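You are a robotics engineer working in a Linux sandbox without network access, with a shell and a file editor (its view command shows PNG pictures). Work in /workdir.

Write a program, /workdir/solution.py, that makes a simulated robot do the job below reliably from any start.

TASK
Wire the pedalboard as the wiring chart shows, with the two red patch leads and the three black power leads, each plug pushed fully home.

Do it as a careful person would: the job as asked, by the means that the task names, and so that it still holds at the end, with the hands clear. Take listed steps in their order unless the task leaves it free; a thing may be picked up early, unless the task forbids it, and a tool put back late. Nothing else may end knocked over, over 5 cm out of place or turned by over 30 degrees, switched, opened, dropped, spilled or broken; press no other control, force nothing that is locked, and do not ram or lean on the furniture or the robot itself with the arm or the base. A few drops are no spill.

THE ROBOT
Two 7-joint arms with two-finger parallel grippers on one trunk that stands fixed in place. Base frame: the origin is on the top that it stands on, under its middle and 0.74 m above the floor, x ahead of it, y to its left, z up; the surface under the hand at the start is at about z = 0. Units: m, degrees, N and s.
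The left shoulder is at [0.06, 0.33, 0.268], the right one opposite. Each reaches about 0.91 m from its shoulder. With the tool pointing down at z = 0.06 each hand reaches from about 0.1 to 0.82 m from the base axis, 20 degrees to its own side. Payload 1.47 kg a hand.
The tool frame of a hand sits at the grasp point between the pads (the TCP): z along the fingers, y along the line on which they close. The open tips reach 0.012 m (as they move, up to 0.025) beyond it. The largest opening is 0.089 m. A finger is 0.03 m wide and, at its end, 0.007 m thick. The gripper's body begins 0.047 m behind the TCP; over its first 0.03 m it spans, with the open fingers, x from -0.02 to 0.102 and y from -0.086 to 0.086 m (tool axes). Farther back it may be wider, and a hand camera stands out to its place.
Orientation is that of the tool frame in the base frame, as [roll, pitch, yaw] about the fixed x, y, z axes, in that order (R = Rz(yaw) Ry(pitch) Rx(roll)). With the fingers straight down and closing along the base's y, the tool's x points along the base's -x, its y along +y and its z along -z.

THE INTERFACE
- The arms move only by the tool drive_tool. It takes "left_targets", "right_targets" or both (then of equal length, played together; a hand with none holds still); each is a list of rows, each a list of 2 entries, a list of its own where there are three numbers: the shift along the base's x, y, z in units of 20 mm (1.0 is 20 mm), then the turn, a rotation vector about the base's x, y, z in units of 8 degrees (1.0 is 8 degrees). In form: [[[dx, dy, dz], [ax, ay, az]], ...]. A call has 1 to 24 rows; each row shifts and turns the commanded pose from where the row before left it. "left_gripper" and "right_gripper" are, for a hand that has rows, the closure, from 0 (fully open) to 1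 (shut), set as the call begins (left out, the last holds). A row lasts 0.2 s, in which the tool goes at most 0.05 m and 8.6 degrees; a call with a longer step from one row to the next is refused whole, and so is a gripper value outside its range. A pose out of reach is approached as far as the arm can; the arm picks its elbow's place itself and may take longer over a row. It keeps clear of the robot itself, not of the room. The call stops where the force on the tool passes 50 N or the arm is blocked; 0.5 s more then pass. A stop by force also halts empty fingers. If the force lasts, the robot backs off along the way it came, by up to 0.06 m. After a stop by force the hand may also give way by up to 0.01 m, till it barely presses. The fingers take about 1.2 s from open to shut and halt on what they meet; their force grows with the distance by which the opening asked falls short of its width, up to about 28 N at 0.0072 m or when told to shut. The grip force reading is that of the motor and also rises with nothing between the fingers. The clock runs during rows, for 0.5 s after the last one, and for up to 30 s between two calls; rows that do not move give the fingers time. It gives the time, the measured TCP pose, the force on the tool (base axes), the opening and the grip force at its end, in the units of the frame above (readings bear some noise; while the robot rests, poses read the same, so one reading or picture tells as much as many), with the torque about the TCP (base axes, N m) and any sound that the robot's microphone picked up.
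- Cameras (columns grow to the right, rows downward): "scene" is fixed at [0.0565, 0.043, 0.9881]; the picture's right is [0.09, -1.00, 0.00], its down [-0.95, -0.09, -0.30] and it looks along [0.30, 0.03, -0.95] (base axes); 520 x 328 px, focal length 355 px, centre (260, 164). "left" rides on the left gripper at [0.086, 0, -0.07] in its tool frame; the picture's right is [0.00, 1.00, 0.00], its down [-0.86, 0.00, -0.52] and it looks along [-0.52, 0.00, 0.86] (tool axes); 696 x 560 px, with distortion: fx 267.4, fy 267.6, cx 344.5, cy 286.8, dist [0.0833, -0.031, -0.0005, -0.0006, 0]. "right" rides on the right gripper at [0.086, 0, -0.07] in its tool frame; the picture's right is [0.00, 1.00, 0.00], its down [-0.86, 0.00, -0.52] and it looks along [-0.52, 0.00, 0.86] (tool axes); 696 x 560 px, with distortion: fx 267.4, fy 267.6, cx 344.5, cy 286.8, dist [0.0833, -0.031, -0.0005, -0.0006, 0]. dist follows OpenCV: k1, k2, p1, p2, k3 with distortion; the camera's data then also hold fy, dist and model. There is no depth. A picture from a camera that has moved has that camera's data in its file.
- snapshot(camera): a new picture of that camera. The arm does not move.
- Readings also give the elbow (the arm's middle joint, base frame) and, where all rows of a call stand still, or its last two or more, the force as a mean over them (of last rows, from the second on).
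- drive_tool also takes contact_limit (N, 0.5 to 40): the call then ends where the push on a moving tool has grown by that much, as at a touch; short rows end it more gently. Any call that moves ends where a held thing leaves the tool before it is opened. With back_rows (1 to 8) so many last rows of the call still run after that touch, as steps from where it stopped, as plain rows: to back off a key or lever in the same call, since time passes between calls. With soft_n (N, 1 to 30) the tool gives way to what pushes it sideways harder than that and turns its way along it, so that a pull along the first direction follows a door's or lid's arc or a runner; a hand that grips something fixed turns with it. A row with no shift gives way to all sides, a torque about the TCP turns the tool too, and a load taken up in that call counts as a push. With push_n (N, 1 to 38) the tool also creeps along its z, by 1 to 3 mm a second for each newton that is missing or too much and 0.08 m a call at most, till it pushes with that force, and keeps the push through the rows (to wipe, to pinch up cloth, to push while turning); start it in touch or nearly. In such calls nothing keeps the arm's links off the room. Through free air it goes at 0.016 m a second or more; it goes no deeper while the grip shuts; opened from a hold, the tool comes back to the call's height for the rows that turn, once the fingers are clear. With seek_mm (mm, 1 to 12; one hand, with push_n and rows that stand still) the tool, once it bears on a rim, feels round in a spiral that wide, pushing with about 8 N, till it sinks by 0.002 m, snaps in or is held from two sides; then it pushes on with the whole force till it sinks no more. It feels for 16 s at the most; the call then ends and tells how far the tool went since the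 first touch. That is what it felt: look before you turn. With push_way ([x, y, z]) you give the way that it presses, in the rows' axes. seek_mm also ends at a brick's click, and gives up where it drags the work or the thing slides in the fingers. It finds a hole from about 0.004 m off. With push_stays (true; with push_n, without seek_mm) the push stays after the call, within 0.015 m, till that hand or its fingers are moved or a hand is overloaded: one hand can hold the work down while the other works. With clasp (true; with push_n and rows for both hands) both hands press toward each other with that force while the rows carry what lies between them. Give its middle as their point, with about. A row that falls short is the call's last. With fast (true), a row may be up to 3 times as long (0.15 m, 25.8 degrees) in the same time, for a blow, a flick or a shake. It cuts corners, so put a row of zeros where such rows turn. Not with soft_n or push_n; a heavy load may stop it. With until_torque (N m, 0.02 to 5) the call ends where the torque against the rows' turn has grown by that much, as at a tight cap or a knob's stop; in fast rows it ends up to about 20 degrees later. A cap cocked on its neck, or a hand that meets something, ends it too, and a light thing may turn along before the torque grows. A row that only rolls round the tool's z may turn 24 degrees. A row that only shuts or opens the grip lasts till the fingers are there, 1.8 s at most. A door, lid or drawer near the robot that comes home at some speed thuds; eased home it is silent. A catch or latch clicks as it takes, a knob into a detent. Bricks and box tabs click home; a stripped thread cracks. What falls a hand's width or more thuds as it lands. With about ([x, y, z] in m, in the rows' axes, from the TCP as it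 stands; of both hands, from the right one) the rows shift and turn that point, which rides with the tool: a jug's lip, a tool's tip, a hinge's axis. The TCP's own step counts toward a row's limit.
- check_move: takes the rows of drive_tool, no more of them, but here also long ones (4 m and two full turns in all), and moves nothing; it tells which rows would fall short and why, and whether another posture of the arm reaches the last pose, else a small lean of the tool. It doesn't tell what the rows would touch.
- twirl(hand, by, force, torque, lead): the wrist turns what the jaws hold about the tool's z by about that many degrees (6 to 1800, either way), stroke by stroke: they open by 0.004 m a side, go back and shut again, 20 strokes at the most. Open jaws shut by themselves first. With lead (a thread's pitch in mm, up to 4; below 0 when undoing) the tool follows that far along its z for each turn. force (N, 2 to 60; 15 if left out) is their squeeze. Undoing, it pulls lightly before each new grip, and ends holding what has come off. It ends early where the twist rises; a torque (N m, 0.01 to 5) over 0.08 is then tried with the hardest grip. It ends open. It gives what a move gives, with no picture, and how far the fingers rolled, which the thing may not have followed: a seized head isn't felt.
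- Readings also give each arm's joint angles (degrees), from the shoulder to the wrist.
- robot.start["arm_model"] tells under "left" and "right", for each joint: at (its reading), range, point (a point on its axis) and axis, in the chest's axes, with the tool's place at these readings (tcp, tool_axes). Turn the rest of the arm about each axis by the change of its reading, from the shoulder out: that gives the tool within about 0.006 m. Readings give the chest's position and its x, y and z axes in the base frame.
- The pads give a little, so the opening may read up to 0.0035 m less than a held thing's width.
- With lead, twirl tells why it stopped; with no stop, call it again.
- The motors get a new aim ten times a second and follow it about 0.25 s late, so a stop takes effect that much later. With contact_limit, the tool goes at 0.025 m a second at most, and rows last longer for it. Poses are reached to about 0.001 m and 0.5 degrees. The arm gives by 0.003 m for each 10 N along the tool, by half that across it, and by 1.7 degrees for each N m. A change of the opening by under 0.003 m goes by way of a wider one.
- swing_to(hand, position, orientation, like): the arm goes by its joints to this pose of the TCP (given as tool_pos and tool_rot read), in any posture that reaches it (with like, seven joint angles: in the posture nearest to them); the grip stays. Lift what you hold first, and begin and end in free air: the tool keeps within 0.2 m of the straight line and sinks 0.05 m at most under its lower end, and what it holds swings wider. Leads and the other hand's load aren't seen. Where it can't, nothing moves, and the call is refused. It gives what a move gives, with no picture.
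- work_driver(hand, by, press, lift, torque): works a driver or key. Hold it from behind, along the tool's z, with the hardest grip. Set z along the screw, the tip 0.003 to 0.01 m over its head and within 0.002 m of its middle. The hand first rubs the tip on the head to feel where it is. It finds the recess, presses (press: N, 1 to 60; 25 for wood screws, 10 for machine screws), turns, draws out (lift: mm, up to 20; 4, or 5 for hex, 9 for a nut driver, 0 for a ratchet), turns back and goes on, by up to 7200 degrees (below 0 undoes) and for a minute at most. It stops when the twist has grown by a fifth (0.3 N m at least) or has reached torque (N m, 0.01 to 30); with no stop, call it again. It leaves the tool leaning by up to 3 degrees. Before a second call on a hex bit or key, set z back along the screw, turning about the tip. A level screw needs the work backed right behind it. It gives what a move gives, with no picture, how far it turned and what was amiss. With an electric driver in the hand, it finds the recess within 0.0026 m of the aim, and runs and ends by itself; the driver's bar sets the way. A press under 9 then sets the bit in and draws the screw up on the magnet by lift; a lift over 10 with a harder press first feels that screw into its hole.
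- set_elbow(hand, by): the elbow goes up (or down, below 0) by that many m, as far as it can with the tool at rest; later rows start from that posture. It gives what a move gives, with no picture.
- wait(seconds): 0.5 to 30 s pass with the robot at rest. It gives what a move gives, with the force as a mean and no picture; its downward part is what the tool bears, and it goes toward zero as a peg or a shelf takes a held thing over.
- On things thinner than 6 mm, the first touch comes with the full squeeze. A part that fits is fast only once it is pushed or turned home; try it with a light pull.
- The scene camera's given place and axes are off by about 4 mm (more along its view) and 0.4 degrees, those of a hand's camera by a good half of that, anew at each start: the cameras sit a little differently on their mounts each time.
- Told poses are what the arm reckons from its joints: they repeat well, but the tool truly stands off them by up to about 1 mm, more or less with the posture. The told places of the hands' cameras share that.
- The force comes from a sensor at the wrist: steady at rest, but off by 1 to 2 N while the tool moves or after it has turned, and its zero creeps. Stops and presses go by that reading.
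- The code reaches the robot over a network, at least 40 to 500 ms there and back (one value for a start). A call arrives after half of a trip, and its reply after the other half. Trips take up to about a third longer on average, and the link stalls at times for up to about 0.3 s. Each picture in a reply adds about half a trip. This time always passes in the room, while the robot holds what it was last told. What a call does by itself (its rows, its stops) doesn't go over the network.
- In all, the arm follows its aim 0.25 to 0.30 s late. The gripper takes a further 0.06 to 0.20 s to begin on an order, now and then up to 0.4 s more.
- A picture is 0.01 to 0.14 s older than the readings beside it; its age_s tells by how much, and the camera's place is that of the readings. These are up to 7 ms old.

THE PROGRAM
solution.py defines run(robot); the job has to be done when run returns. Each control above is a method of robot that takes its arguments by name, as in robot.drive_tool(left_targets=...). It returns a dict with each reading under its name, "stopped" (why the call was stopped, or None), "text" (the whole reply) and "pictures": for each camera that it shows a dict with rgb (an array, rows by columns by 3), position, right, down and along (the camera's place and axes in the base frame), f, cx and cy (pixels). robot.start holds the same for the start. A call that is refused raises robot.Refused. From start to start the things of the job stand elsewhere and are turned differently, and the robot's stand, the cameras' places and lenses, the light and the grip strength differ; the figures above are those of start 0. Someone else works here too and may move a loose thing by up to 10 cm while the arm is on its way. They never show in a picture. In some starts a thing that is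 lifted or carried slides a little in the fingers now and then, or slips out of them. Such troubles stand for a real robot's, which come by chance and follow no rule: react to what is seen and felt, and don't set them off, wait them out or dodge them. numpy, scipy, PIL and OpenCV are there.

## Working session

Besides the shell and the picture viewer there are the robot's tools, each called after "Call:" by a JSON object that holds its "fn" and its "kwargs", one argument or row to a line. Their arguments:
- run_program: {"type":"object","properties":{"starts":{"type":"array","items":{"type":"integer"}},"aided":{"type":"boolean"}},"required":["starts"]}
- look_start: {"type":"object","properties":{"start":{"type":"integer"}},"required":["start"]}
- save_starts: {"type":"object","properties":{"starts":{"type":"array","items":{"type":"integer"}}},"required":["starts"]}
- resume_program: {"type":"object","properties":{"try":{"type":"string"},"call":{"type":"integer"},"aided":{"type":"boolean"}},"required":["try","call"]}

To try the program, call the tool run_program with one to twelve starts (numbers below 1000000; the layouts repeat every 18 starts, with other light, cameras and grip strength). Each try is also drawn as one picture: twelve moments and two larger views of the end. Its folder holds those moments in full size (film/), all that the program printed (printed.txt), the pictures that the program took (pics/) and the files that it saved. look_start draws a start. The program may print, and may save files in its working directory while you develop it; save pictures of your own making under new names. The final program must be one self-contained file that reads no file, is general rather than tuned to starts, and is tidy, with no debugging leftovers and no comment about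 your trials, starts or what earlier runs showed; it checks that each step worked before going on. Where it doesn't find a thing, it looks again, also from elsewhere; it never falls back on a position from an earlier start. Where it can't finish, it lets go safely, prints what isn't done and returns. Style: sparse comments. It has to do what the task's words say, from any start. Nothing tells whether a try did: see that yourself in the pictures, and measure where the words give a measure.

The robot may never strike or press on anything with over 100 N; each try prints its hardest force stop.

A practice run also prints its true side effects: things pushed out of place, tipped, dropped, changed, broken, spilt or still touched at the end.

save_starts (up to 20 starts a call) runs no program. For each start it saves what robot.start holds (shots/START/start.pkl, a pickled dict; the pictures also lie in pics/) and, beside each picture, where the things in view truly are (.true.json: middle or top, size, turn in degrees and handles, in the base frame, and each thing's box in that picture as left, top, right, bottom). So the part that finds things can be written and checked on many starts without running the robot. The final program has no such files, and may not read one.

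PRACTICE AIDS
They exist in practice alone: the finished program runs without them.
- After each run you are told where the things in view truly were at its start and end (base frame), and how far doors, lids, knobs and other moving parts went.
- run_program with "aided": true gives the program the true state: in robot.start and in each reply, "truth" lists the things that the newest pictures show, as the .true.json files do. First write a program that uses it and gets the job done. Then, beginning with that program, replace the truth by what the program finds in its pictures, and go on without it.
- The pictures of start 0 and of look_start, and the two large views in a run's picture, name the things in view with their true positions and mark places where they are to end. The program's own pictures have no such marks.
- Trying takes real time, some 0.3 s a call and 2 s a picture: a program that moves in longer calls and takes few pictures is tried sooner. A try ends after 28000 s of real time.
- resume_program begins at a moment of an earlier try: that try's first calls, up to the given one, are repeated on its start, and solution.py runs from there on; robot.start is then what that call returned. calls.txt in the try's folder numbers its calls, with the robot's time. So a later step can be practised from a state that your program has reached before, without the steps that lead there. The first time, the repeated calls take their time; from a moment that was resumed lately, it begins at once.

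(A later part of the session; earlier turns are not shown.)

View /workdir/runs/012_start37/film.png

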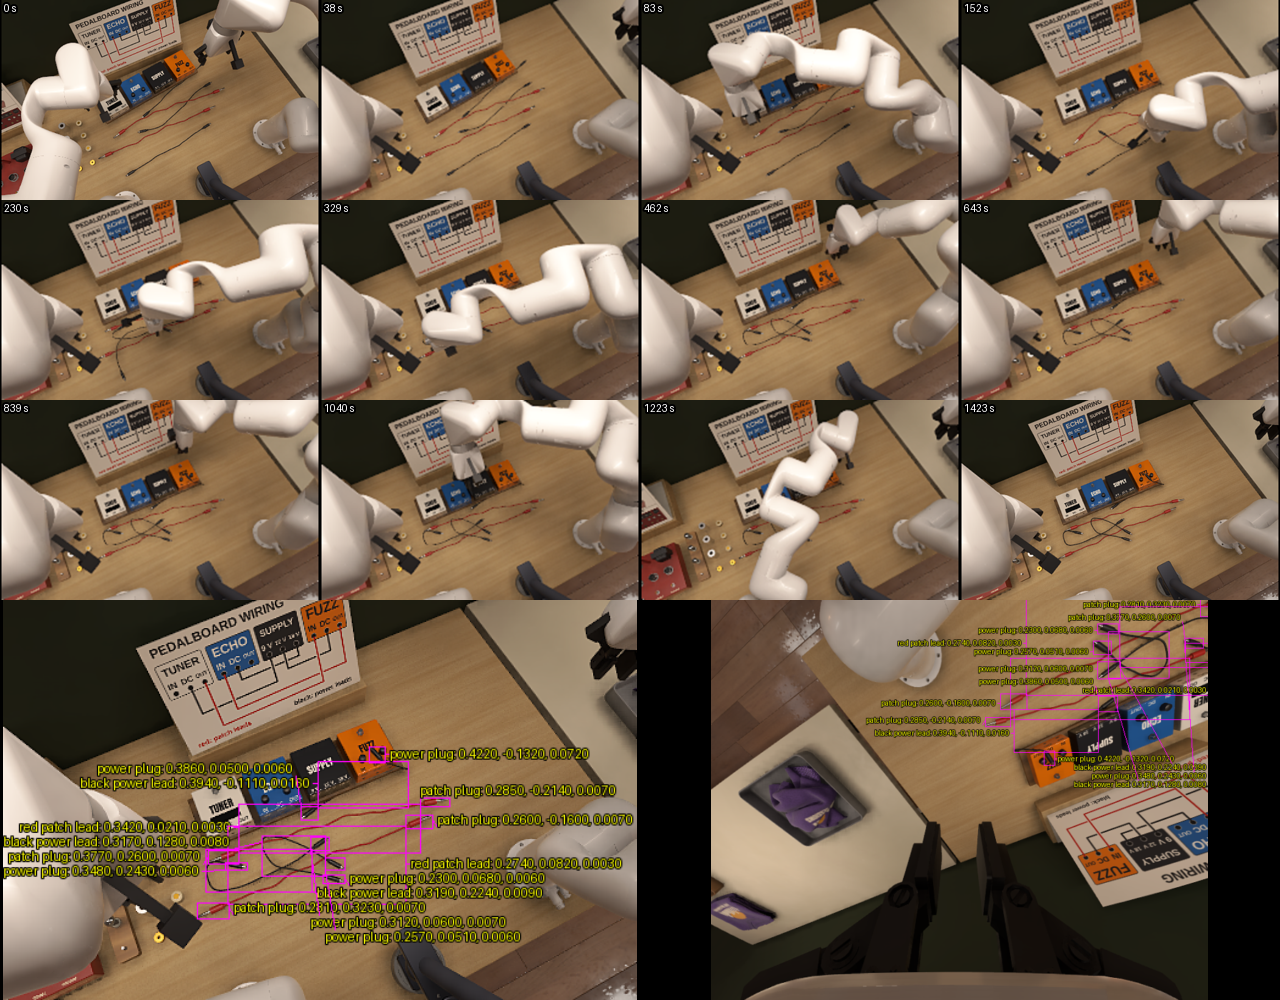

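```bash
cd /workdir && wc -l src/*.py dev/*.py && cat src/00_head.py src/10_view.py src/20_board.py
```

```text
   76 src/00_head.py
  105 src/10_view.py
  148 src/20_board.py
   65 src/30_chart.py
  140 src/40_leads.py
  132 src/45_trace.py
  108 src/48_chain.py
   77 src/50_arms.py
  145 src/55_grasp.py
   64 src/57_plan.py
  467 src/60_job.py
   37 dev/base.py
   21 dev/brief.py
   11 dev/depth.py
    8 dev/edit.py
   13 dev/exp.py
   28 dev/geo.py
   21 dev/kin.py
   26 dev/lib.py
   13 dev/mont.py
   24 dev/replay.py
   21 dev/sum.py
   44 dev/wrap.py
 1794 total
"""Wires the pedalboard as its chart shows: reads the chart, traces the leads, plugs them in."""
import itertools
from dataclasses import dataclass, replace
from functools import cached_property

import cv2
import numpy as np
from scipy import ndimage
from scipy.optimize import least_squares, minimize
from scipy.spatial.transform import Rotation

UP = np.array([0.0, 0.0, 1.0])
SIDES = {"left": 1, "right": -1}
HANDS = tuple(SIDES)

BOXES = ("TUNER", "ECHO", "SUPPLY", "FUZZ")
BOX_PITCH, BOX_WIDTH, BOX_DEPTH = 0.115, 0.099, 0.110
BOX_FOOT, BOX_TOP, KNOB_TOP = 0.020, 0.064, 0.078
JACK_PITCH, JACK_Z = 0.033, 0.035
JACK_ALONG = np.array([(1.5 - b) * BOX_PITCH + (1 - j) * JACK_PITCH for b in range(4) for j in range(3)])
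JACK_NAMES = [f"{box} {port}" for box in BOXES
              for port in (("9 V", "12 V", "18 V") if box == "SUPPLY" else ("IN", "DC", "OUT"))]
PLATE_FRONT, PLATE_BACK, PLATE_HALF = -0.007, 0.121, 0.240

TRUNK_FOOT = 0.055
GRIP_Z, TRAVEL_Z, SWING_Z = 0.0262, 0.11, 0.16
CAMERA_AT = np.array([0.086, 0.0, -0.07])
CAMERA_AXES = np.array([[0.0, 1.0, 0.0], [-0.856, 0.0, -0.517], [-0.517, 0.0, 0.856]])
TIP_SEEN, JACK_SEEN = -0.001, 0.0026
SHIFTS = np.array([(x, y, 0) for x in np.linspace(-0.005, 0.005, 51) for y in np.linspace(-0.005, 0.005, 51)])
# Takes a colour, relative to the table's, apart into wood, red and grey.
UNMIX = np.linalg.inv([[1, 1, 1], [1, 0.3, 0.33], [1, 1.17, 1.54]]).astype(np.float32)


@dataclass(frozen=True)
class Kind:
    name: str
    layer: int
    radius: float
    body: float
    pin: float
    cable: float
    cable_radius: float
    relief: float = 0.010


PATCH = Kind("red", 0, 0.007, 0.030, 0.028, 0.428, 0.0023)
POWER = Kind("black", 1, 0.0055, 0.028, 0.010, 0.331, 0.0018)
KINDS = (PATCH, POWER)


def heading(yaw):
    return np.array([np.cos(yaw), np.sin(yaw), 0.0])


def beside(yaw):
    return np.array([-np.sin(yaw), np.cos(yaw), 0.0])


def wrap(angle):
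    return (angle + np.pi) % (2 * np.pi) - np.pi


def ramp(x, zero, one):
    return np.clip((x - zero) / (one - zero), 0, 1).astype(np.float32)


def sample(image, uv, outside=0.0):
    """Bilinear lookup at pixel places of any shape (..., 2)."""
    flat = np.asarray(uv, np.float32).reshape(-1, 2)
    padded = np.zeros((-(-len(flat) // 1024) * 1024, 2), np.float32)
    padded[:len(flat)] = flat
    values = cv2.remap(image, padded.reshape(-1, 1024, 2), None, cv2.INTER_LINEAR, borderValue=(outside,) * 4)
    return values.reshape(len(padded), -1)[:len(flat)].reshape(np.shape(uv)[:-1] + image.shape[2:])


class View:
    """A hand camera's picture, its colours taken relative to the table's."""

    def __init__(self, picture, gap, shift=np.zeros(3)):
        self.rgb = np.asarray(picture["rgb"], np.float32)
        self.axes = np.array([picture["right"], picture["down"], picture["along"]], float)
        self.place = np.array(picture["position"], float) + shift @ self.axes
        self.focal = np.array([picture["f"], picture.get("fy", picture["f"])], float)
        self.centre = np.array([picture["cx"], picture["cy"]], float)
        self.dist = np.array(picture.get("dist", np.zeros(5)), float)
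        self.free = self._clear_of_hand(gap)
        red, green, blue = np.moveaxis(self.rgb + 1, -1, 0)
        wood = (self.free > 0) & (red > 45) & (abs(green / red - 0.78) < 0.13) & (abs(blue / red - 0.54) < 0.14)
        self.wood = np.median(self.rgb[wood], axis=0) if wood.sum() > 500 else np.array([165.0, 128.0, 87.0])
        self.tone = ((self.rgb + 1) / self.wood).astype(np.float32)

    def _clear_of_hand(self, gap):
        free = np.ones(self.rgb.shape[:2], np.float32)
        free[482:] = 0
        half = gap / 2
        tip = finger_reach(gap)
        for side in (-1, 1):
            outline = [(x, side * (half + y), z) for x in (-0.019, 0.019)
                       for y, z in ((-0.003, tip + 0.003), (0.011, tip + 0.003), (-0.003, tip - 0.04), (0.02, tip - 0.035))]
            link = [(x, side * (half + y), tip + z) for x in (-0.021, 0.021)
                    for y, z in ((0.0, -0.03), (0.018, -0.028), (0.04, -0.06), (0.0, -0.06), (0.045, -0.075))]
            for part in (outline, link):
                uv = self.pixels((np.array(part) - CAMERA_AT) @ CAMERA_AXES.T)
                cv2.fillConvexPoly(free, cv2.convexHull(np.clip(uv, -2000, 2000).astype(np.int32)), 0)
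        return free

    def pixels(self, local):
        depth = np.maximum(local[..., 2], 1e-4)
        x, y = local[..., 0] / depth, local[..., 1] / depth
        r2 = np.minimum(x * x + y * y, 3.2)
        k1, k2, p1, p2, k3 = self.dist
        gain = 1 + r2 * (k1 + r2 * (k2 + r2 * k3))
        return np.stack([x * gain + 2 * p1 * x * y + p2 * (r2 + 2 * x * x),
                         y * gain + p1 * (r2 + 2 * y * y) + 2 * p2 * x * y], -1) * self.focal + self.centre

    def project(self, points):
        return np.clip(self.pixels((np.asarray(points) - self.place) @ self.axes.T), -1e4, 1e4).astype(np.float32)

    def at(self, image, points, outside=0.0):
        return sample(image, self.project(points), outside)

    def on_plane(self, points, height):
        """Where the lines of sight through these points meet a level plane."""
        rays = np.asarray(points) - self.place
        return self.place + rays * ((height - self.place[2]) / rays[..., 2:])

    def sees(self, points):
        return self.at(self.free, points) > 0.99

    @cached_property
    def shade(self):
        return np.log(self.rgb.max(axis=-1) + 12)

    def paints(self):
        """How much each pixel looks like each box's paint."""
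        red, green, blue = np.moveaxis(self.tone, -1, 0)
        white = ramp(blue / red, 1.15, 1.4) * ramp(blue / red, 2.6, 2.0) * ramp(green, 0.7, 1.0)
        blues = ramp(blue / red, 2.3, 4.0) * ramp(blue, 0.4, 0.7)
        black = ramp(green, 0.6, 0.35) * ramp(blue / red, 0.9, 1.25) * ramp(blue / red, 3.2, 2.2)
        orange = ramp(blue / red, 0.7, 0.25) * ramp(green / red, 0.40, 0.50) * ramp(green / red, 0.88, 0.76)
        return [paint * self.free for paint in (white, blues, black, orange)]

    @cached_property
    def layers(self):
        """Per pixel: how red, how black, and how unlike the bare table it is."""
        wood, red, _ = np.moveaxis(self.tone @ UNMIX, -1, 0)
        bright = np.maximum(self.tone[..., 1], 0.05)
        bare = ((abs(wood / bright - 1) < 0.4) & (abs(red / bright) < 0.12) & (bright > 0.35)) * self.free
        small = cv2.resize(np.dstack([bright * bare, bare]).astype(np.float32), None, fx=0.25, fy=0.25, interpolation=cv2.INTER_AREA)
        spread = sum(cv2.GaussianBlur(small, (0, 0), sigma) * weight for sigma, weight in ((4, 1), (14, 0.05)))
        light = cv2.resize((spread[..., 0] + 1e-5) / (spread[..., 1] + 1e-5), bright.shape[::-1])
        redness = ramp(red / light, 0.10, 0.55) * ramp(red / np.maximum(self.tone[..., 0], 0.1), 0.15, 0.5)
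        foreign = ramp(cv2.GaussianBlur(wood, (0, 0), 0.7) / light, 0.62, 0.2)
        dark = ramp(self.tone[..., 0] / light, 0.72, 0.36)
        sheen = ramp(foreign, 0.6, 1.0) * ramp(self.tone[..., 0] / light, 1.0, 0.7)
        black = np.maximum(dark, sheen) * (1 - ramp(redness, 0.15, 0.6))
        return np.dstack([redness, black, np.maximum(np.maximum(redness, black), foreign)])

    def finger_fit(self, gap):
        """How well each finger's outline fits the picture, for each shift of the camera in SHIFTS."""
        tip, half = finger_reach(gap) + TIP_SEEN, gap / 2
        probes = []
        for side in (-1, 1):
            edges = [((0.015, side * (half + y), tip), (0, -1)) for y in np.linspace(0.003, 0.006, 8)]
            edges += [((0.015, side * (half + 0.007), tip - z), (side, 0)) for z in np.linspace(0.002, 0.016, 6)]
            edges += [((x, side * half, tip), (-side, 0)) for x in np.linspace(-0.012, 0.01, 6)]
            for point, out in edges:
                local = (np.array(point) - CAMERA_AT) @ CAMERA_AXES.T
                uv = self.pixels(local - SHIFTS)
                probes.append([uv + np.multiply(out, 1.2), uv - np.multiply(out, 1.2)])
        shade = cv2.GaussianBlur(self.tone[..., 0], (0, 0), 0.6)
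        outer, inner = np.moveaxis(sample(shade, np.array(probes)), 1, 0)
        return np.clip(outer - inner, -0.2, 0.8).reshape(2, -1, len(SHIFTS)).mean(axis=1)


def finger_reach(gap):
    """How far the fingertips stand beyond the TCP at this opening."""
    return np.interp(gap, [0.0, 0.015, 0.027, 0.036, 0.045, 0.062, 0.089], [0.0246, 0.0255, 0.0254, 0.0247, 0.024, 0.021, 0.0128])


@dataclass
class Board:
    """origin lies under the middle of the row of jacks; yaw is the way in which plugs go in."""
    origin: np.ndarray
    yaw: float

    def world(self, local):
        return self.origin + np.asarray(local, float) @ self.axes()

    def local(self, points):
        return (np.asarray(points) - self.origin) @ self.axes().T

    def axes(self):
        return np.array([heading(self.yaw), beside(self.yaw), UP])

    def jack(self, number):
        return self.world([0, JACK_ALONG[number], JACK_Z])

    def moved(self, ahead, along, turn):
        return Board(self.world([ahead, along, 0]), self.yaw + turn)

    def apart(self, other):
        return max(np.linalg.norm(self.jack(j) - other.jack(j)) for j in (0, 11))


def box_middle(box):
    return (1.5 - box) * BOX_PITCH


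def rough_board(views):
    """The best place for the four painted tops, over the whole table."""
    step = 0.004
    axis = np.arange(-0.5, 0.5, step)
    plane = np.stack([*np.meshgrid(axis + 0.45, axis, indexing="ij"), np.full((len(axis),) * 2, BOX_TOP)], -1)
    paints = [view.paints() for view in views]
    seen = sum(view.sees(plane).astype(np.float32) for view in views)
    maps = [sum(view.at(paint[box], plane) for view, paint in zip(views, paints)) / np.maximum(seen, 1) for box in range(4)]
    middle = (len(axis) - 1) / 2
    best = (-np.inf, None)
    for yaw in np.radians(np.arange(-80, 81, 2.5)):
        turn = cv2.getRotationMatrix2D((middle, middle), -np.degrees(yaw), 1)
        score = 0
        for box, weight in enumerate((0.7, 1.2, 0.7, 1.2)):
            turned = cv2.warpAffine(maps[box].astype(np.float32), turn, (len(axis),) * 2)
            inside = cv2.blur(turned, (25, 27))
            around = cv2.blur(turned, (35, 27)) * 35 / 10 - inside * 25 / 10
            around += np.roll(cv2.blur(turned, (25, 7)), -17, axis=0)
            score = score + weight * np.roll(inside - 0.4 * around, -round(box_middle(box) / step), axis=1)
        row, column = np.unravel_index(np.argmax(score), score.shape)
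        if score[row, column] > best[0]:
            centre = np.array([0.45 - step / 2, -step / 2, 0])
            centre = centre + ((row - middle) * heading(yaw) + (column - middle) * beside(yaw)) * step
            best = (score[row, column], Board(centre - heading(yaw) * BOX_DEPTH / 2, yaw))
    return best[1]


def box_edges(box):
    """Points on a box's edges and the ways out of it there, in the board's axes."""
    spread = np.linspace(0.08, 0.92, 14)[:, None]
    left, right = box_middle(box) + BOX_WIDTH / 2, box_middle(box) - BOX_WIDTH / 2
    edges = [((BOX_DEPTH, left, BOX_TOP), (BOX_DEPTH, right, BOX_TOP), (1, 0, 0)),
             ((0, left, BOX_TOP), (0, right, BOX_TOP), (-1, 0, 0)),
             ((0, left, BOX_FOOT), (0, right, BOX_FOOT), (-0.7, 0, -0.7))]
    for side, way in ((left, 1), (right, -1)):
        edges.append(((0, side, BOX_TOP), (BOX_DEPTH, side, BOX_TOP), (0, way, 0)))
    points = np.concatenate([np.array(a) * (1 - spread) + np.array(b) * spread for a, b, _ in edges])
    return points, np.repeat([way for _, _, way in edges], len(spread), axis=0)


def fit_board(views, board):
    """Fits the boxes' outlines. Returns the board and how well its paint matches, from 0 to 1."""
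    paints = [view.paints() for view in views]
    edges = [box_edges(box) for box in range(4)]

    def misfit(change, start, reach):
        trial = start.moved(change[0], change[1], change[2] / 0.2)
        total = 0.0
        for box, (points, out) in enumerate(edges):
            offsets = np.array([0.3, 0.65, 1.0])[:, None, None] * reach * out
            probes = trial.world(np.stack([points - offsets, points + offsets]))
            for view, paint in zip(views, paints):
                uv = view.project(probes)
                inner, outer = sample(paint[box], uv)
                total += ((inner - outer) * (sample(view.free, uv).min(axis=(0, 1)) > 0.99)).sum()
        return -total

    for reach in (0.012, 0.004):
        simplex = np.vstack([np.zeros(3), np.eye(3) * reach * 0.7])
        found = minimize(misfit, np.zeros(3), args=(board, reach), method="Nelder-Mead",
                         options=dict(initial_simplex=simplex, xatol=2e-4, fatol=1.0, maxfev=120)).x
        board = board.moved(found[0], found[1], found[2] / 0.2)
    spots = np.array([(x, y, BOX_TOP) for x in np.linspace(0.01, 0.1, 8) for y in np.linspace(-0.04, 0.04, 8)])
    matches = []
    for box in range(4):
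        points = board.world(spots + [0, box_middle(box), 0])
        seen = sum(view.sees(points).sum() for view in views)
        if seen > 15:
            matches.append(sum(view.at(paint[box], points).sum() for view, paint in zip(views, paints)) / seen)
    return board, float(np.mean(matches)) if len(matches) > 1 else 0.0


def spot_jack(view, board, jack, reach):
    """The pixel near its expected place that looks most like this empty jack, and how much it does."""
    angles = np.linspace(0, 2 * np.pi, 12, endpoint=False)
    circle = np.stack([0 * angles, np.cos(angles), np.sin(angles)], -1)
    centre = np.array([0, JACK_ALONG[jack], JACK_Z])
    rim = 0.0034 if jack % 3 == 1 and jack // 3 != 2 else 0.0039
    for step, half in ((0.0006, (reach, 0.7 * reach)), (0.0001, (0.0012, 0.0012))):
        along, up = np.meshgrid(*(np.arange(-h, h + step / 2, step) for h in half), indexing="ij")
        centres = centre + np.stack([0 * up, along, up], -1)
        hole, ring, face = (view.at(view.shade, board.world(centres[..., None, :] + circle * r)) for r in (0.0016, rim, rim + 0.0022))
        if jack // 3 == 2:
            rise = 2.5 * (ring - np.maximum(hole, face - 0.1))
        else:
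            rise = (ring + face) / 2 - hole - 0.5 * np.ptp(hole, axis=-1, keepdims=True)
        marks = ndimage.gaussian_filter(np.sort(rise, axis=-1)[..., :8].mean(axis=-1), 0.0004 / step, mode="nearest")
        centre = centres[np.unravel_index(np.argmax(marks), marks.shape)]
    clear = view.sees(board.world(centre + circle * 0.006)).all()
    return view.project(board.world(centre)), float(marks.max()) * clear


def fit_jacks(view, board, empty, reach=0.008, depth_error=1e-5):
    """Fits the board to its empty jacks. Returns it, the jacks that agree, and the camera's shift along its view."""
    spots = {jack: spot_jack(view, board, jack, reach) for jack in empty if view.sees(board.jack(jack))}
    jacks = np.array([jack for jack, (_, mark) in spots.items() if mark > 0.1], int)
    if not len(jacks):
        return board, [], 0.0
    pixels = np.array([spots[jack][0] for jack in jacks])
    places = np.array([(0, JACK_ALONG[jack], JACK_Z) for jack in jacks])

    def misses(change):
        points = board.moved(*change[:3]).world(places) + (JACK_SEEN - change[3]) * view.axes[2]
        return view.pixels((points - view.place) @ view.axes.T) - pixels

    def solve(chosen):
        def residuals(change):
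            return np.r_[misses(change)[chosen].ravel() / 0.4, change / [reach, reach, 0.015, depth_error]]
        return least_squares(residuals, np.zeros(4), loss="soft_l1", x_scale=0.001).x

    indices = range(len(jacks))
    trials = [solve([a, b]) for a in indices for b in indices if b - a in (0, 4)]
    change = min(trials, key=lambda c: np.minimum(np.linalg.norm(misses(c), axis=1), 2.5).sum() + np.linalg.norm(c[:2]) / reach)
    for limit in (3.0, 1.8):
        agree = np.linalg.norm(misses(change), axis=1) < limit
        change = solve(agree)
    return board.moved(*change[:3]), jacks[agree].tolist(), change[3]
```

```bash
cd /workdir && cat src/60_job.py
```

```text
class Setback(Exception):
    """A step didn't work; the job goes on from a new look."""


class OutOfReach(Setback):
    pass


class Job:
    LOOK_GAP = 0.022
    PARK = {hand: Pose(np.array([0.23, side * 0.31, 0.52]), side * 0.5) for hand, side in SIDES.items()}

    def __init__(self, robot):
        self.arms = Arms(robot)
        self.hand = "left"
        self.board = None
        self.links = []
        self.seated = {}
        self.leads = []
        self.views = []
        self.held = None
        self.entries = []
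        self.attempts = []
        self.barred = []

    # Moving

    def move(self, *waypoints, **options):
        if not self.arms.move(self.hand, *waypoints, **options):
            raise Setback(f"the {self.hand} hand didn't get there: {self.arms.reading['stopped']}")

    def swing(self, pose, joints):
        here = self.arms.aim[self.hand]
        if here.place[2] < SWING_Z - 0.02:
            self.move(at_height(here, SWING_Z), gap=self.LOOK_GAP)
        return self.arms.swing(self.hand, pose, joints)

    def park(self):
        goal = self.PARK[self.hand]
        if np.linalg.norm(self.arms.aim[self.hand].place - goal.place) > 0.02:
            self.swing(goal, self.arms.chains[self.hand].posture([goal], None)[0])

    def use(self, hand):
        if hand != self.hand:
            self.park()
            self.hand = hand

    def options(self, ways, hands):
        """Each (hand, joint angles, way) with which one of these ways can be followed, the easiest first."""
        found = []
        for hand, (rank, way) in itertools.product(hands, enumerate(ways)):
            joints, cost = self.arms.chains[hand].posture(way, self.board)
            if cost < OUT_OF_REACH:
                found.append((cost + 0.3 * abs(way[-1].yaw - way[0].yaw) + 0.3 * (hand != self.hand) + 0.1 * rank, hand, joints, way))
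        if len(ways[0]) > 1: note("options", [(round(c, 2), h, np.degrees(j).round().astype(int).tolist(), round(np.degrees(w[-1].yaw - w[0].yaw))) for c, h, j, w in found])
        return [option[1:] for option in sorted(found, key=lambda option: option[0])]

    def choose_hand(self, ways):
        options = self.options(ways, HANDS)
        if not options:
            raise OutOfReach("a lead is out of reach")
        self.use(options[0][0])

    def begin(self, ways, hands=HANDS):
        """Swings a hand to the start of one of these ways, in a posture from which it can follow the rest."""
        for hand, joints, way in self.options(ways, hands):
            self.use(hand)
            if self.swing(way[0], joints) and (len(way) == 1 or self.arms.can_follow(hand, way)):
                return
        raise OutOfReach("a place is out of reach")

    def look_from(self, place, yaw, pitch, hands=HANDS, turns=(0, 0.25, -0.25)):
        self.begin([[Pose.putting(CAMERA_AT, np.array(place), yaw + turn, np.radians(pitch))] for turn in turns], hands)
        return self.arms.look(self.hand)

    # Looking

    def look_down(self, place, yaw):
        return self.look_from(place * [1, 1, 0] + 0.23 * UP, yaw, 0, [self.hand], (0, 0.8, -0.8, 1.6, -1.6, 2.4, -2.4))

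    def find_board(self):
        views = []
        for place, pitch in (([0.30, 0, 0.46], -8), ([0.26, 0.12, 0.46], -14), ([0.26, -0.15, 0.46], -14), ([0.36, 0, 0.5], 0)):
            views.append(self.look_from(place, 0.0, pitch))
            board, match = fit_board(views, rough_board(views))
            if match > 0.64:
                self.board = board
                return
        raise Setback("the pedalboard wasn't found")

    def read_links(self):
        for place, pitch in (([-0.04, 0, 0.335], 46), ([-0.08, 0, 0.30], 48), ([0.0, 0, 0.36], 38), ([-0.05, 0.06, 0.34], 46),
                             ([-0.05, -0.06, 0.34], 46), ([-0.13, 0, 0.34], 46)):
            self.links = read_chart(self.look_from(self.board.world(place), self.board.yaw, pitch)) or []
            if self.links:
                return
        raise Setback("the wiring chart couldn't be read")

    def set_camera(self):
        """The fingers' outline tells how the camera sits across its view, the length of the row of jacks how it sits along it."""
        hand, shift = self.hand, self.arms.camera_shift[self.hand]
        views = [self.look_from(self.board.world(place), self.board.yaw, -20, [hand])
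                 for place in ([-0.22, 0.04, 0.24], [-0.2, -0.04, 0.23], [-0.175, 0.0, 0.22])]
        fits = np.mean([view.finger_fit(self.arms.gap(hand)) for view in views], axis=0)
        note("fingers", hand, np.round(SHIFTS[np.argmax(fits, axis=1), :2] * 1000, 1).tolist(), fits.max(axis=1).round(2))
        if fits.max(axis=1).min() > 0.15:
            shift[:] = SHIFTS[np.argmax(fits, axis=1)].mean(axis=0)
        for place in ([-0.17, 0, 0.23], [-0.2, 0.02, 0.25]):
            view = self.look_from(self.board.world(place), self.board.yaw, 15, [hand])
            board, jacks, depth = fit_jacks(view, fit_board([view], self.board)[0], self.empty_jacks(), 0.012, 0.004)
            if len(jacks) >= 7:
                self.board, shift[2] = board, depth
                note("camera", self.hand, np.round(self.arms.camera_shift[self.hand] * 1000, 1), jacks)
                return

    def prepare(self):
        for hand in HANDS:
            self.arms.grip(hand, self.LOOK_GAP)
        self.use("right")
        self.find_board()
        self.read_links()
        for hand in sorted(HANDS, key=lambda hand: hand != self.hand):
            self.use(hand)
            self.set_camera()

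    def empty_jacks(self):
        return [jack for jack in range(12) if jack not in self.seated]

    def open_links(self):
        return [(kind, a, b) for kind, a, b in self.links if a not in self.seated or b not in self.seated]

    def overview(self):
        """A view of the board and the table before it, with the board fitted to it."""
        for _ in range(3):
            view = self.look_from(self.board.world([-0.055, 0, 0.34]), self.board.yaw, -25)
            board, match = fit_board([view], self.board)
            if match < 0.64 or board.apart(self.board) > 0.012:
                self.find_board()
                continue
            self.board = board
            return view
        raise Setback("the pedalboard isn't where it was")

    def find_leads(self):
        """The leads that aren't wired yet, from as many views as it takes to see both ends of each."""
        loose = {kind: [] for kind in KINDS}
        for extra in ([], [(-0.11, 0.17), (-0.11, -0.17)]):
            self.views += [self.look_from(self.board.world([*place, 0.32]), self.board.yaw, -25) for place in extra]
            leads = []
            for kind in KINDS:
                links = [jacks for of, *jacks in self.open_links() if of is kind]
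                if not links:
                    continue
                for view in self.views[-len(extra):]:
                    loose[kind] += [plug for plug in find_plugs(view, self.board, kind, self.board.world([-0.14, 0, 0]), (0.28, 0.46), 0.35)
                                    if not self.is_seated(view, plug)]
                plugs = [self.plug_in(jack) for jacks in links for jack in jacks if jack in self.seated]
                for plug in sorted(loose[kind], key=lambda plug: -plug.score):
                    if len(plugs) < 2 * len(links) + 2 and not any(overlap(plug, other) for other in plugs if other.jack is None):
                        plugs.append(plug)
                earlier = [lead for lead in self.leads if lead.kind is kind]
                leads += pair_up(Tracer(self.views, self.board, kind), plugs, len(links), earlier)
            if len(leads) == len(self.open_links()) and all(end is not None for lead in leads for end in lead.ends):
                break
        self.leads = leads
        for lead in leads: note("lead", lead.kind.name, round(lead.cost, 1), *[None if e is None else (e.jack, np.round(self.board.local(e.middle)[:2] * 1000).tolist(), round(np.degrees(e.yaw - self.board.yaw)), round(e.score, 2)) for e in lead.ends])

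    def plug_in(self, jack):
        return Plug(self.seated[jack], self.board.jack(jack), self.board.yaw, 1.0, jack)

    def is_seated(self, view, plug):
        """Whether what looks like a plug on the table is one in a jack."""
        raised = view.on_plane(plug.middle, JACK_Z)
        return any(np.linalg.norm(raised - self.plug_in(jack).at(-0.02)) < 0.014 for jack in self.seated)

    def nearest_view(self, place):
        return min(self.views, key=lambda view: np.linalg.norm(view.place - place) + (not view.sees(place)))

    # Planning

    def grip_for(self, plug, view=None):
        return plug_grip(view or self.nearest_view(plug.middle), self.board, self.seated, plug, self.entries)

    def hindrance(self, plug):
        if plug is None or times_near(plug.middle, self.attempts, 0.015) >= 3:
            return AGAINST_BOARD
        return 0.0 if plug.jack is not None else self.grip_for(plug).risk

    def next_move(self):
        """The lead to work on, with the end to take in front, and that end's jack: None if the end has to be drawn clear first."""
        halves = [lead for lead in self.leads if any(end is not None and end.jack is not None for end in lead.ends)]
        leads = halves[:1] or self.leads
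        if not leads:
            raise Setback("no lead was found")
        hindrances = [[self.hindrance(end) for end in lead.ends] for lead in leads]
        note("hindrances", np.round(np.array(hindrances, float), 2).tolist())
        for lead, (first, second) in zip(leads, hindrances):
            if max(first, second) >= AGAINST_BOARD:
                return lead if first > second else lead.reversed(), None
        if halves:
            lead = halves[0] if halves[0].ends[0].jack is None else halves[0].reversed()
            taken = lead.ends[1].jack
            return lead, next(a + b - taken for _, a, b in self.links if taken in (a, b))
        loops = [loop_path(*link) for link in self.links if link not in self.open_links()]
        return plan_order(self.board, leads, self.open_links(), loops, np.minimum(hindrances, 1.5).sum(axis=1) / 2, self.barred)

    def home_pose(self, kind, jack, back):
        """The pose in which a plug, held as it was picked up, is fully home."""
        return Pose(self.board.jack(jack) - back * heading(self.board.yaw) + (GRIP_Z - kind.radius) * UP, self.board.yaw)

    def sight_pose(self, jack, side):
        return Pose(self.board.world([-0.02, JACK_ALONG[jack] + 0.03 * side, 0.13]), self.board.yaw, np.radians(10))

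    def way_up(self, pose, tilt):
        """Up and out in front of the board. Rising backward with the pin down sheds a cable that lies on it."""
        back = -0.012 * heading(pose.yaw)
        lifted = at_height(pose, TRAVEL_Z).shifted(2 * back).turned(pitch=-tilt)
        clear = lifted.shifted(-max(self.board.local(lifted.place)[0] + 0.05, 0) * heading(self.board.yaw))
        return [pose.shifted(0.04 * UP + back), lifted, clear]

    def way_in(self, kind, jack, back):
        """From the sight of a jack down to where the pin stands just before it."""
        ready = self.home_pose(kind, jack, back + kind.pin + 0.006)
        above = ready.shifted(-0.006 * heading(ready.yaw))
        return [at_height(above, TRAVEL_Z), above.shifted(0.02 * UP), ready]

    def ways_to_jack(self, grip, kind, jack, side):
        grips = [grip.turned(turn) for turn in (0, 2 * np.pi, -2 * np.pi) if abs(grip.poses[0].yaw + turn - self.board.yaw) < 3.7]
        return [[*grip.way_down(), *self.way_up(grip.poses[-1], grip.tilt), self.sight_pose(jack, side),
                 *self.way_in(kind, jack, grip.back), self.home_pose(kind, jack, 0.01)] for grip in grips]

    # Handling

    def come_down(self, grip):
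        """Sets the fingers down, slides them into place and shuts them. Returns the pose they shut in."""
        first, *others = grip.turned(np.pi * round((self.arms.aim[self.hand].yaw - grip.poses[0].yaw) / np.pi)).poses
        self.entries.append(first.place)
        self.move(first.shifted(0.02 * UP), gap=grip.opening, step=0.03)
        for goal, limit, slack in ((first.shifted(0.003 * UP), {"contact_limit": 4}, 0.0035), (first, {}, 0.0015)):
            self.arms.move(self.hand, goal, step=0.005, **limit)
            if self.arms.pose(self.hand).place[2] > goal.place[2] + slack:
                raise Setback("a finger came down on something")
        if others:
            self.move(*others, step=0.005, contact_limit=8)
        self.arms.grip(self.hand, 0.0)
        return self.arms.pose(self.hand)

    def look_closely(self, plug):
        """The grip on a plug, as it looks from straight above."""
        view = self.look_down(plug.middle, plug.yaw)
        near = [p for p in find_plugs(view, self.board, plug.kind, plug.middle, (0.03, 0.03)) + [refine_plug(view, plug)]
                if np.linalg.norm(p.middle - plug.middle) < 0.012 and abs(wrap(p.yaw - plug.yaw)) < 0.3 and p.score > 0.3]
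        if not near:
            raise Setback("the plug has moved")
        seen = max(near, key=lambda p: p.score)
        grip = self.grip_for(seen, view)
        if grip.risk >= AGAINST_BOARD:
            raise Setback("the plug lies against the board")
        note("hover", np.round((seen.middle - plug.middle) * 1000, 1), round(np.degrees(wrap(seen.yaw - plug.yaw)), 1), round(seen.score, 2), "back", grip.back, "open", grip.opening, "entry", round(1000 * (grip.poses[0].place - grip.poses[-1].place) @ heading(seen.yaw)), "roll", round(np.degrees(grip.poses[0].roll)), "risk", round(grip.risk, 2), "tilt", grip.tilt)
        return grip

    def pick_up(self, lead, jack, side):
        """Lifts a lead's first plug with a hand that can also take it to the jack. Returns the grip."""
        plug = lead.ends[0]
        self.choose_hand(self.ways_to_jack(self.grip_for(plug), lead.kind, jack, side))
        self.attempts.append(plug.middle)
        grip = self.look_closely(plug)
        self.begin(self.ways_to_jack(grip, lead.kind, jack, side))
        pose = self.come_down(grip)
        self.check_hold(plug.kind)
        self.held = lead, pose
        self.move(*self.way_up(pose, grip.tilt), step=0.02, loaded=True)
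        self.check_hold(plug.kind)
        return grip

    def holds(self, kind):
        return abs(self.arms.gap(self.hand) - 2 * kind.radius) < 0.0018

    def check_hold(self, kind):
        if not self.holds(kind):
            raise Setback("the plug isn't held")

    def sight_jack(self, jack, side):
        """Goes to above the jack, a little to one side, and fits the board there."""
        for offset in (side, -side):
            self.move(self.sight_pose(jack, offset), step=0.03, loaded=True)
            board, jacks, _ = fit_jacks(self.arms.look(self.hand), self.board, self.empty_jacks())
            note("jacks", jack, jacks, np.round(self.board.local(board.jack(jack)) * 1000 - np.array([0, JACK_ALONG[jack], JACK_Z]) * 1000, 1), round(np.degrees(board.yaw - self.board.yaw), 2))
            if len(jacks) >= 3 or ((jack in jacks or len(jacks) == 2) and board.apart(self.board) < 0.005):
                self.board = board
                return
        raise Setback(f"the jack {JACK_NAMES[jack]} wasn't seen")

    def depth(self, home):
        return (self.arms.pose(self.hand).place - home.place) @ heading(home.yaw)

    def push_home(self, kind, home, zero):
        """Pushes in short steps, giving way sideways, until the plug stands firm. Returns whether it snapped in on the way."""
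        arms, hand, way = self.arms, self.hand, heading(home.yaw)
        arms.heard("snap")
        snapped = False
        for _ in range(36):
            load = arms.force(hand) - zero
            push, depth = -load @ way, self.depth(home)
            sideways = load + push * way
            snapped |= arms.heard("snap")
            note("push", np.round((arms.pose(hand).place - home.place) @ self.board.axes().T * 1000, 1), np.round(load @ self.board.axes().T, 1))
            if push > (14.5 if snapped else 13 if depth < -0.6 * kind.pin else 19) or depth > 0.011:
                break
            advance = 0.003 if snapped else 0.002 if push > 3 or abs(depth + kind.pin) < 0.004 or depth > -0.005 else 0.004
            give = sideways * 0.00018 * (np.linalg.norm(sideways) > 1.5)
            arms.move(hand, arms.aim[hand].shifted(advance * way + give), loaded=True)
        arms.move(hand, arms.aim[hand].shifted(sideways * 0.00015 - max(push, 0) * 0.00042 * way), loaded=True)
        return snapped

    def insert(self, kind, jack, back):
        """Brings the held plug before its jack and pushes it home; after a miss the hand feels for the hole."""
        arms, hand = self.arms, self.hand
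        home, way = self.home_pose(kind, jack, back), heading(self.board.yaw)
        *approach, ready = self.way_in(kind, jack, back)
        self.move(*approach, ready, step=0.02, rest=1, loaded=True)
        for feel in (False, True):
            self.check_hold(kind)
            zero = arms.force(hand)
            if feel:
                arms.move(hand, ready.shifted(0.004 * way), loaded=True)
                arms.move(hand, arms.aim[hand], push_n=8, seek_mm=5, push_way=way.tolist(), loaded=True)
            if self.push_home(kind, home, zero):
                return
            if self.depth(home) > -0.6 * kind.pin:
                # The pin is in, so the plug has slid or is cocked in the fingers: take it anew.
                arms.grip(hand, 2 * kind.radius + 0.006)
                arms.move(hand, arms.aim[hand].shifted(-0.005 * way), loaded=True)
                arms.grip(hand, 0.0)
                if self.holds(kind) and self.push_home(kind, home, zero):
                    return
            self.move(ready.shifted(-0.004 * way), ready, step=0.005, rest=1, loaded=True)
        raise Setback(f"the plug didn't go into {JACK_NAMES[jack]}")

    def let_go(self, opening):
        self.arms.grip(self.hand, opening)
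        self.held = None
        self.arms.move(self.hand, self.arms.aim[self.hand].shifted(0.03 * UP), step=0.015)

    def plug(self, lead, jack):
        side = 1 if self.board.local(lead.ends[1].middle)[1] > JACK_ALONG[jack] else -1
        grip = self.pick_up(lead, jack, side)
        self.sight_jack(jack, side)
        self.check_hold(lead.kind)
        self.insert(lead.kind, jack, grip.back)
        self.seated[jack] = lead.kind
        self.let_go(2 * lead.kind.radius + 0.01)

    def draw_out(self, lead):
        """Takes a lead by its cable and lays its first end down in a clear place."""
        view = self.nearest_view(lead.path[20])
        for grip in cable_grips(view, self.board, self.seated, lead, self.entries):
            start = grip.poses[0]
            goal = free_place(view, self.board, lead, start, grip.back + lead.kind.relief + lead.kind.body / 2)
            lift = (0.03 + 0.2 * grip.back) * UP
            way = [start.shifted(lift), goal.shifted(lift), goal.shifted(0.006 * UP)]
            ways = [[pose.turned(turn) for pose in grip.way_down() + way] for turn in (0, np.pi)]
            try:
                self.choose_hand(ways)
                grip = centred(self.look_down(start.place, start.yaw), lead.kind, grip)
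                self.begin(ways)
                break
            except OutOfReach:
                self.entries.append(start.place)
        else:
            raise Setback("a cable is out of reach")
        note("draw out", np.round(self.board.local(grip.poses[0].place) * 1000), round(np.degrees(grip.poses[0].yaw - self.board.yaw)), "centred", round(1000 * np.linalg.norm(grip.poses[0].place - start.place)), "back", round(grip.back, 3), "risk", round(grip.risk, 2), "to", np.round(self.board.local(goal.place) * 1000), round(np.degrees(goal.yaw - self.board.yaw)))
        turn = self.come_down(grip).yaw - start.yaw
        if self.arms.gap(self.hand) < 0.001:
            raise Setback("the cable isn't held")
        self.arms.move(self.hand, *(pose.turned(turn) for pose in way), step=0.005, contact_limit=6, loaded=True)
        self.let_go(0.02)
        self.arms.move(self.hand, self.arms.aim[self.hand].shifted(0.06 * UP), gap=0.06, step=0.005, contact_limit=5)

    def recover(self):
        """Lays a held plug down in a clear place, or lets go where the hand is, and lifts the hand clear."""
        here = self.arms.aim[self.hand]
        if self.held is not None and self.arms.gap(self.hand) > 0.006:
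            lead, start = self.held
            goal = free_place(self.nearest_view(start.place), self.board, lead, start, 0.005)
            self.arms.move(self.hand, at_height(here, TRAVEL_Z), at_height(goal, TRAVEL_Z), goal.shifted(0.025 * UP), step=0.03, loaded=True)
            self.arms.move(self.hand, goal.shifted(0.001 * UP), step=0.004, contact_limit=4)
        if self.held is not None or here.place[2] < SWING_Z - 0.02:
            self.let_go(max(self.arms.gap(self.hand) + 0.006, 0.016))

    def reseat(self, jack, out):
        """Grips the plug in a jack and pushes it home. If the fingers find none, the jack counts as empty."""
        kind, side = self.seated[jack], -np.sign(JACK_ALONG[jack])
        self.begin([[at_height(self.sight_pose(jack, side), SWING_Z), self.home_pose(kind, jack, 0.021)]])
        self.sight_jack(jack, side)
        home = self.home_pose(kind, jack, 0.021)
        start = home.shifted(-out * heading(home.yaw))
        self.move(at_height(start, TRAVEL_Z), start.shifted(0.025 * UP), gap=2 * kind.radius + 0.01)
        self.move(start, step=0.004, contact_limit=5)
        self.arms.grip(self.hand, 0.0)
        if self.arms.gap(self.hand) < 0.006:
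            del self.seated[jack]
        else:
            self.push_home(kind, home, self.arms.force(self.hand))
        self.let_go(2 * kind.radius + 0.01)

    def loose_plugs(self):
        """Looks down on the row from close by. Returns the jacks whose plugs don't seem home, with how far they stand out."""
        loose = {}
        for side in (1, -1):
            view = self.look_from(self.board.world([-0.03, side * 0.1, 0.25]), self.board.yaw, -25, [self.hand])
            outs = {jack: standing_out(view, self.board, jack, kind) for jack, kind in self.seated.items() if side * JACK_ALONG[jack] > -0.06}
            found = [out for out in outs.values() if out is not None]
            usual = np.median(found) if len(found) >= 3 else 0.001
            note("stands", outs)
            for jack, out in outs.items():
                if side * JACK_ALONG[jack] > 0 and (out is None or out > usual + 0.0035):
                    loose[jack] = 0.003 if out is None else out - usual
        return loose

    def step(self):
        self.find_leads()
        while True:
            lead, jack = self.next_move()
            note("MOVE", lead.kind.name, jack, None if lead.ends[0] is None else np.round(self.board.local(lead.ends[0].middle)[:2] * 1000))
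            if jack is None or is_barred(lead.ends[0], jack, self.barred):
                return self.draw_out(lead)
            try:
                return self.plug(lead, jack)
            except OutOfReach:
                self.barred.append((lead.ends[0].middle, jack))

    def wire(self):
        self.prepare()
        pushed = set()
        for _ in range(40):
            try:
                self.views = [self.overview()]
                if self.arms.heard("pop"):
                    pushed.clear()
                elif self.open_links():
                    self.step()
                    continue
                loose = {jack: out for jack, out in self.loose_plugs().items() if jack not in pushed}
                if not loose and not self.open_links():
                    return
                for jack, out in loose.items():
                    self.reseat(jack, out)
                    pushed.add(jack)
            except Setback as setback:
                print("Trying again:", setback)
                note("SETBACK", setback)
                self.recover()


def run(robot):
    job = Job(robot)
    try:
        job.wire()
    except (Setback, robot.Refused) as trouble:
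        print("Stopped:", trouble)
        job.recover()
    job.park()
    for kind, a, b in job.open_links():
        print(f"Not done: the {kind.name} lead from {JACK_NAMES[a]} to {JACK_NAMES[b]}")
```

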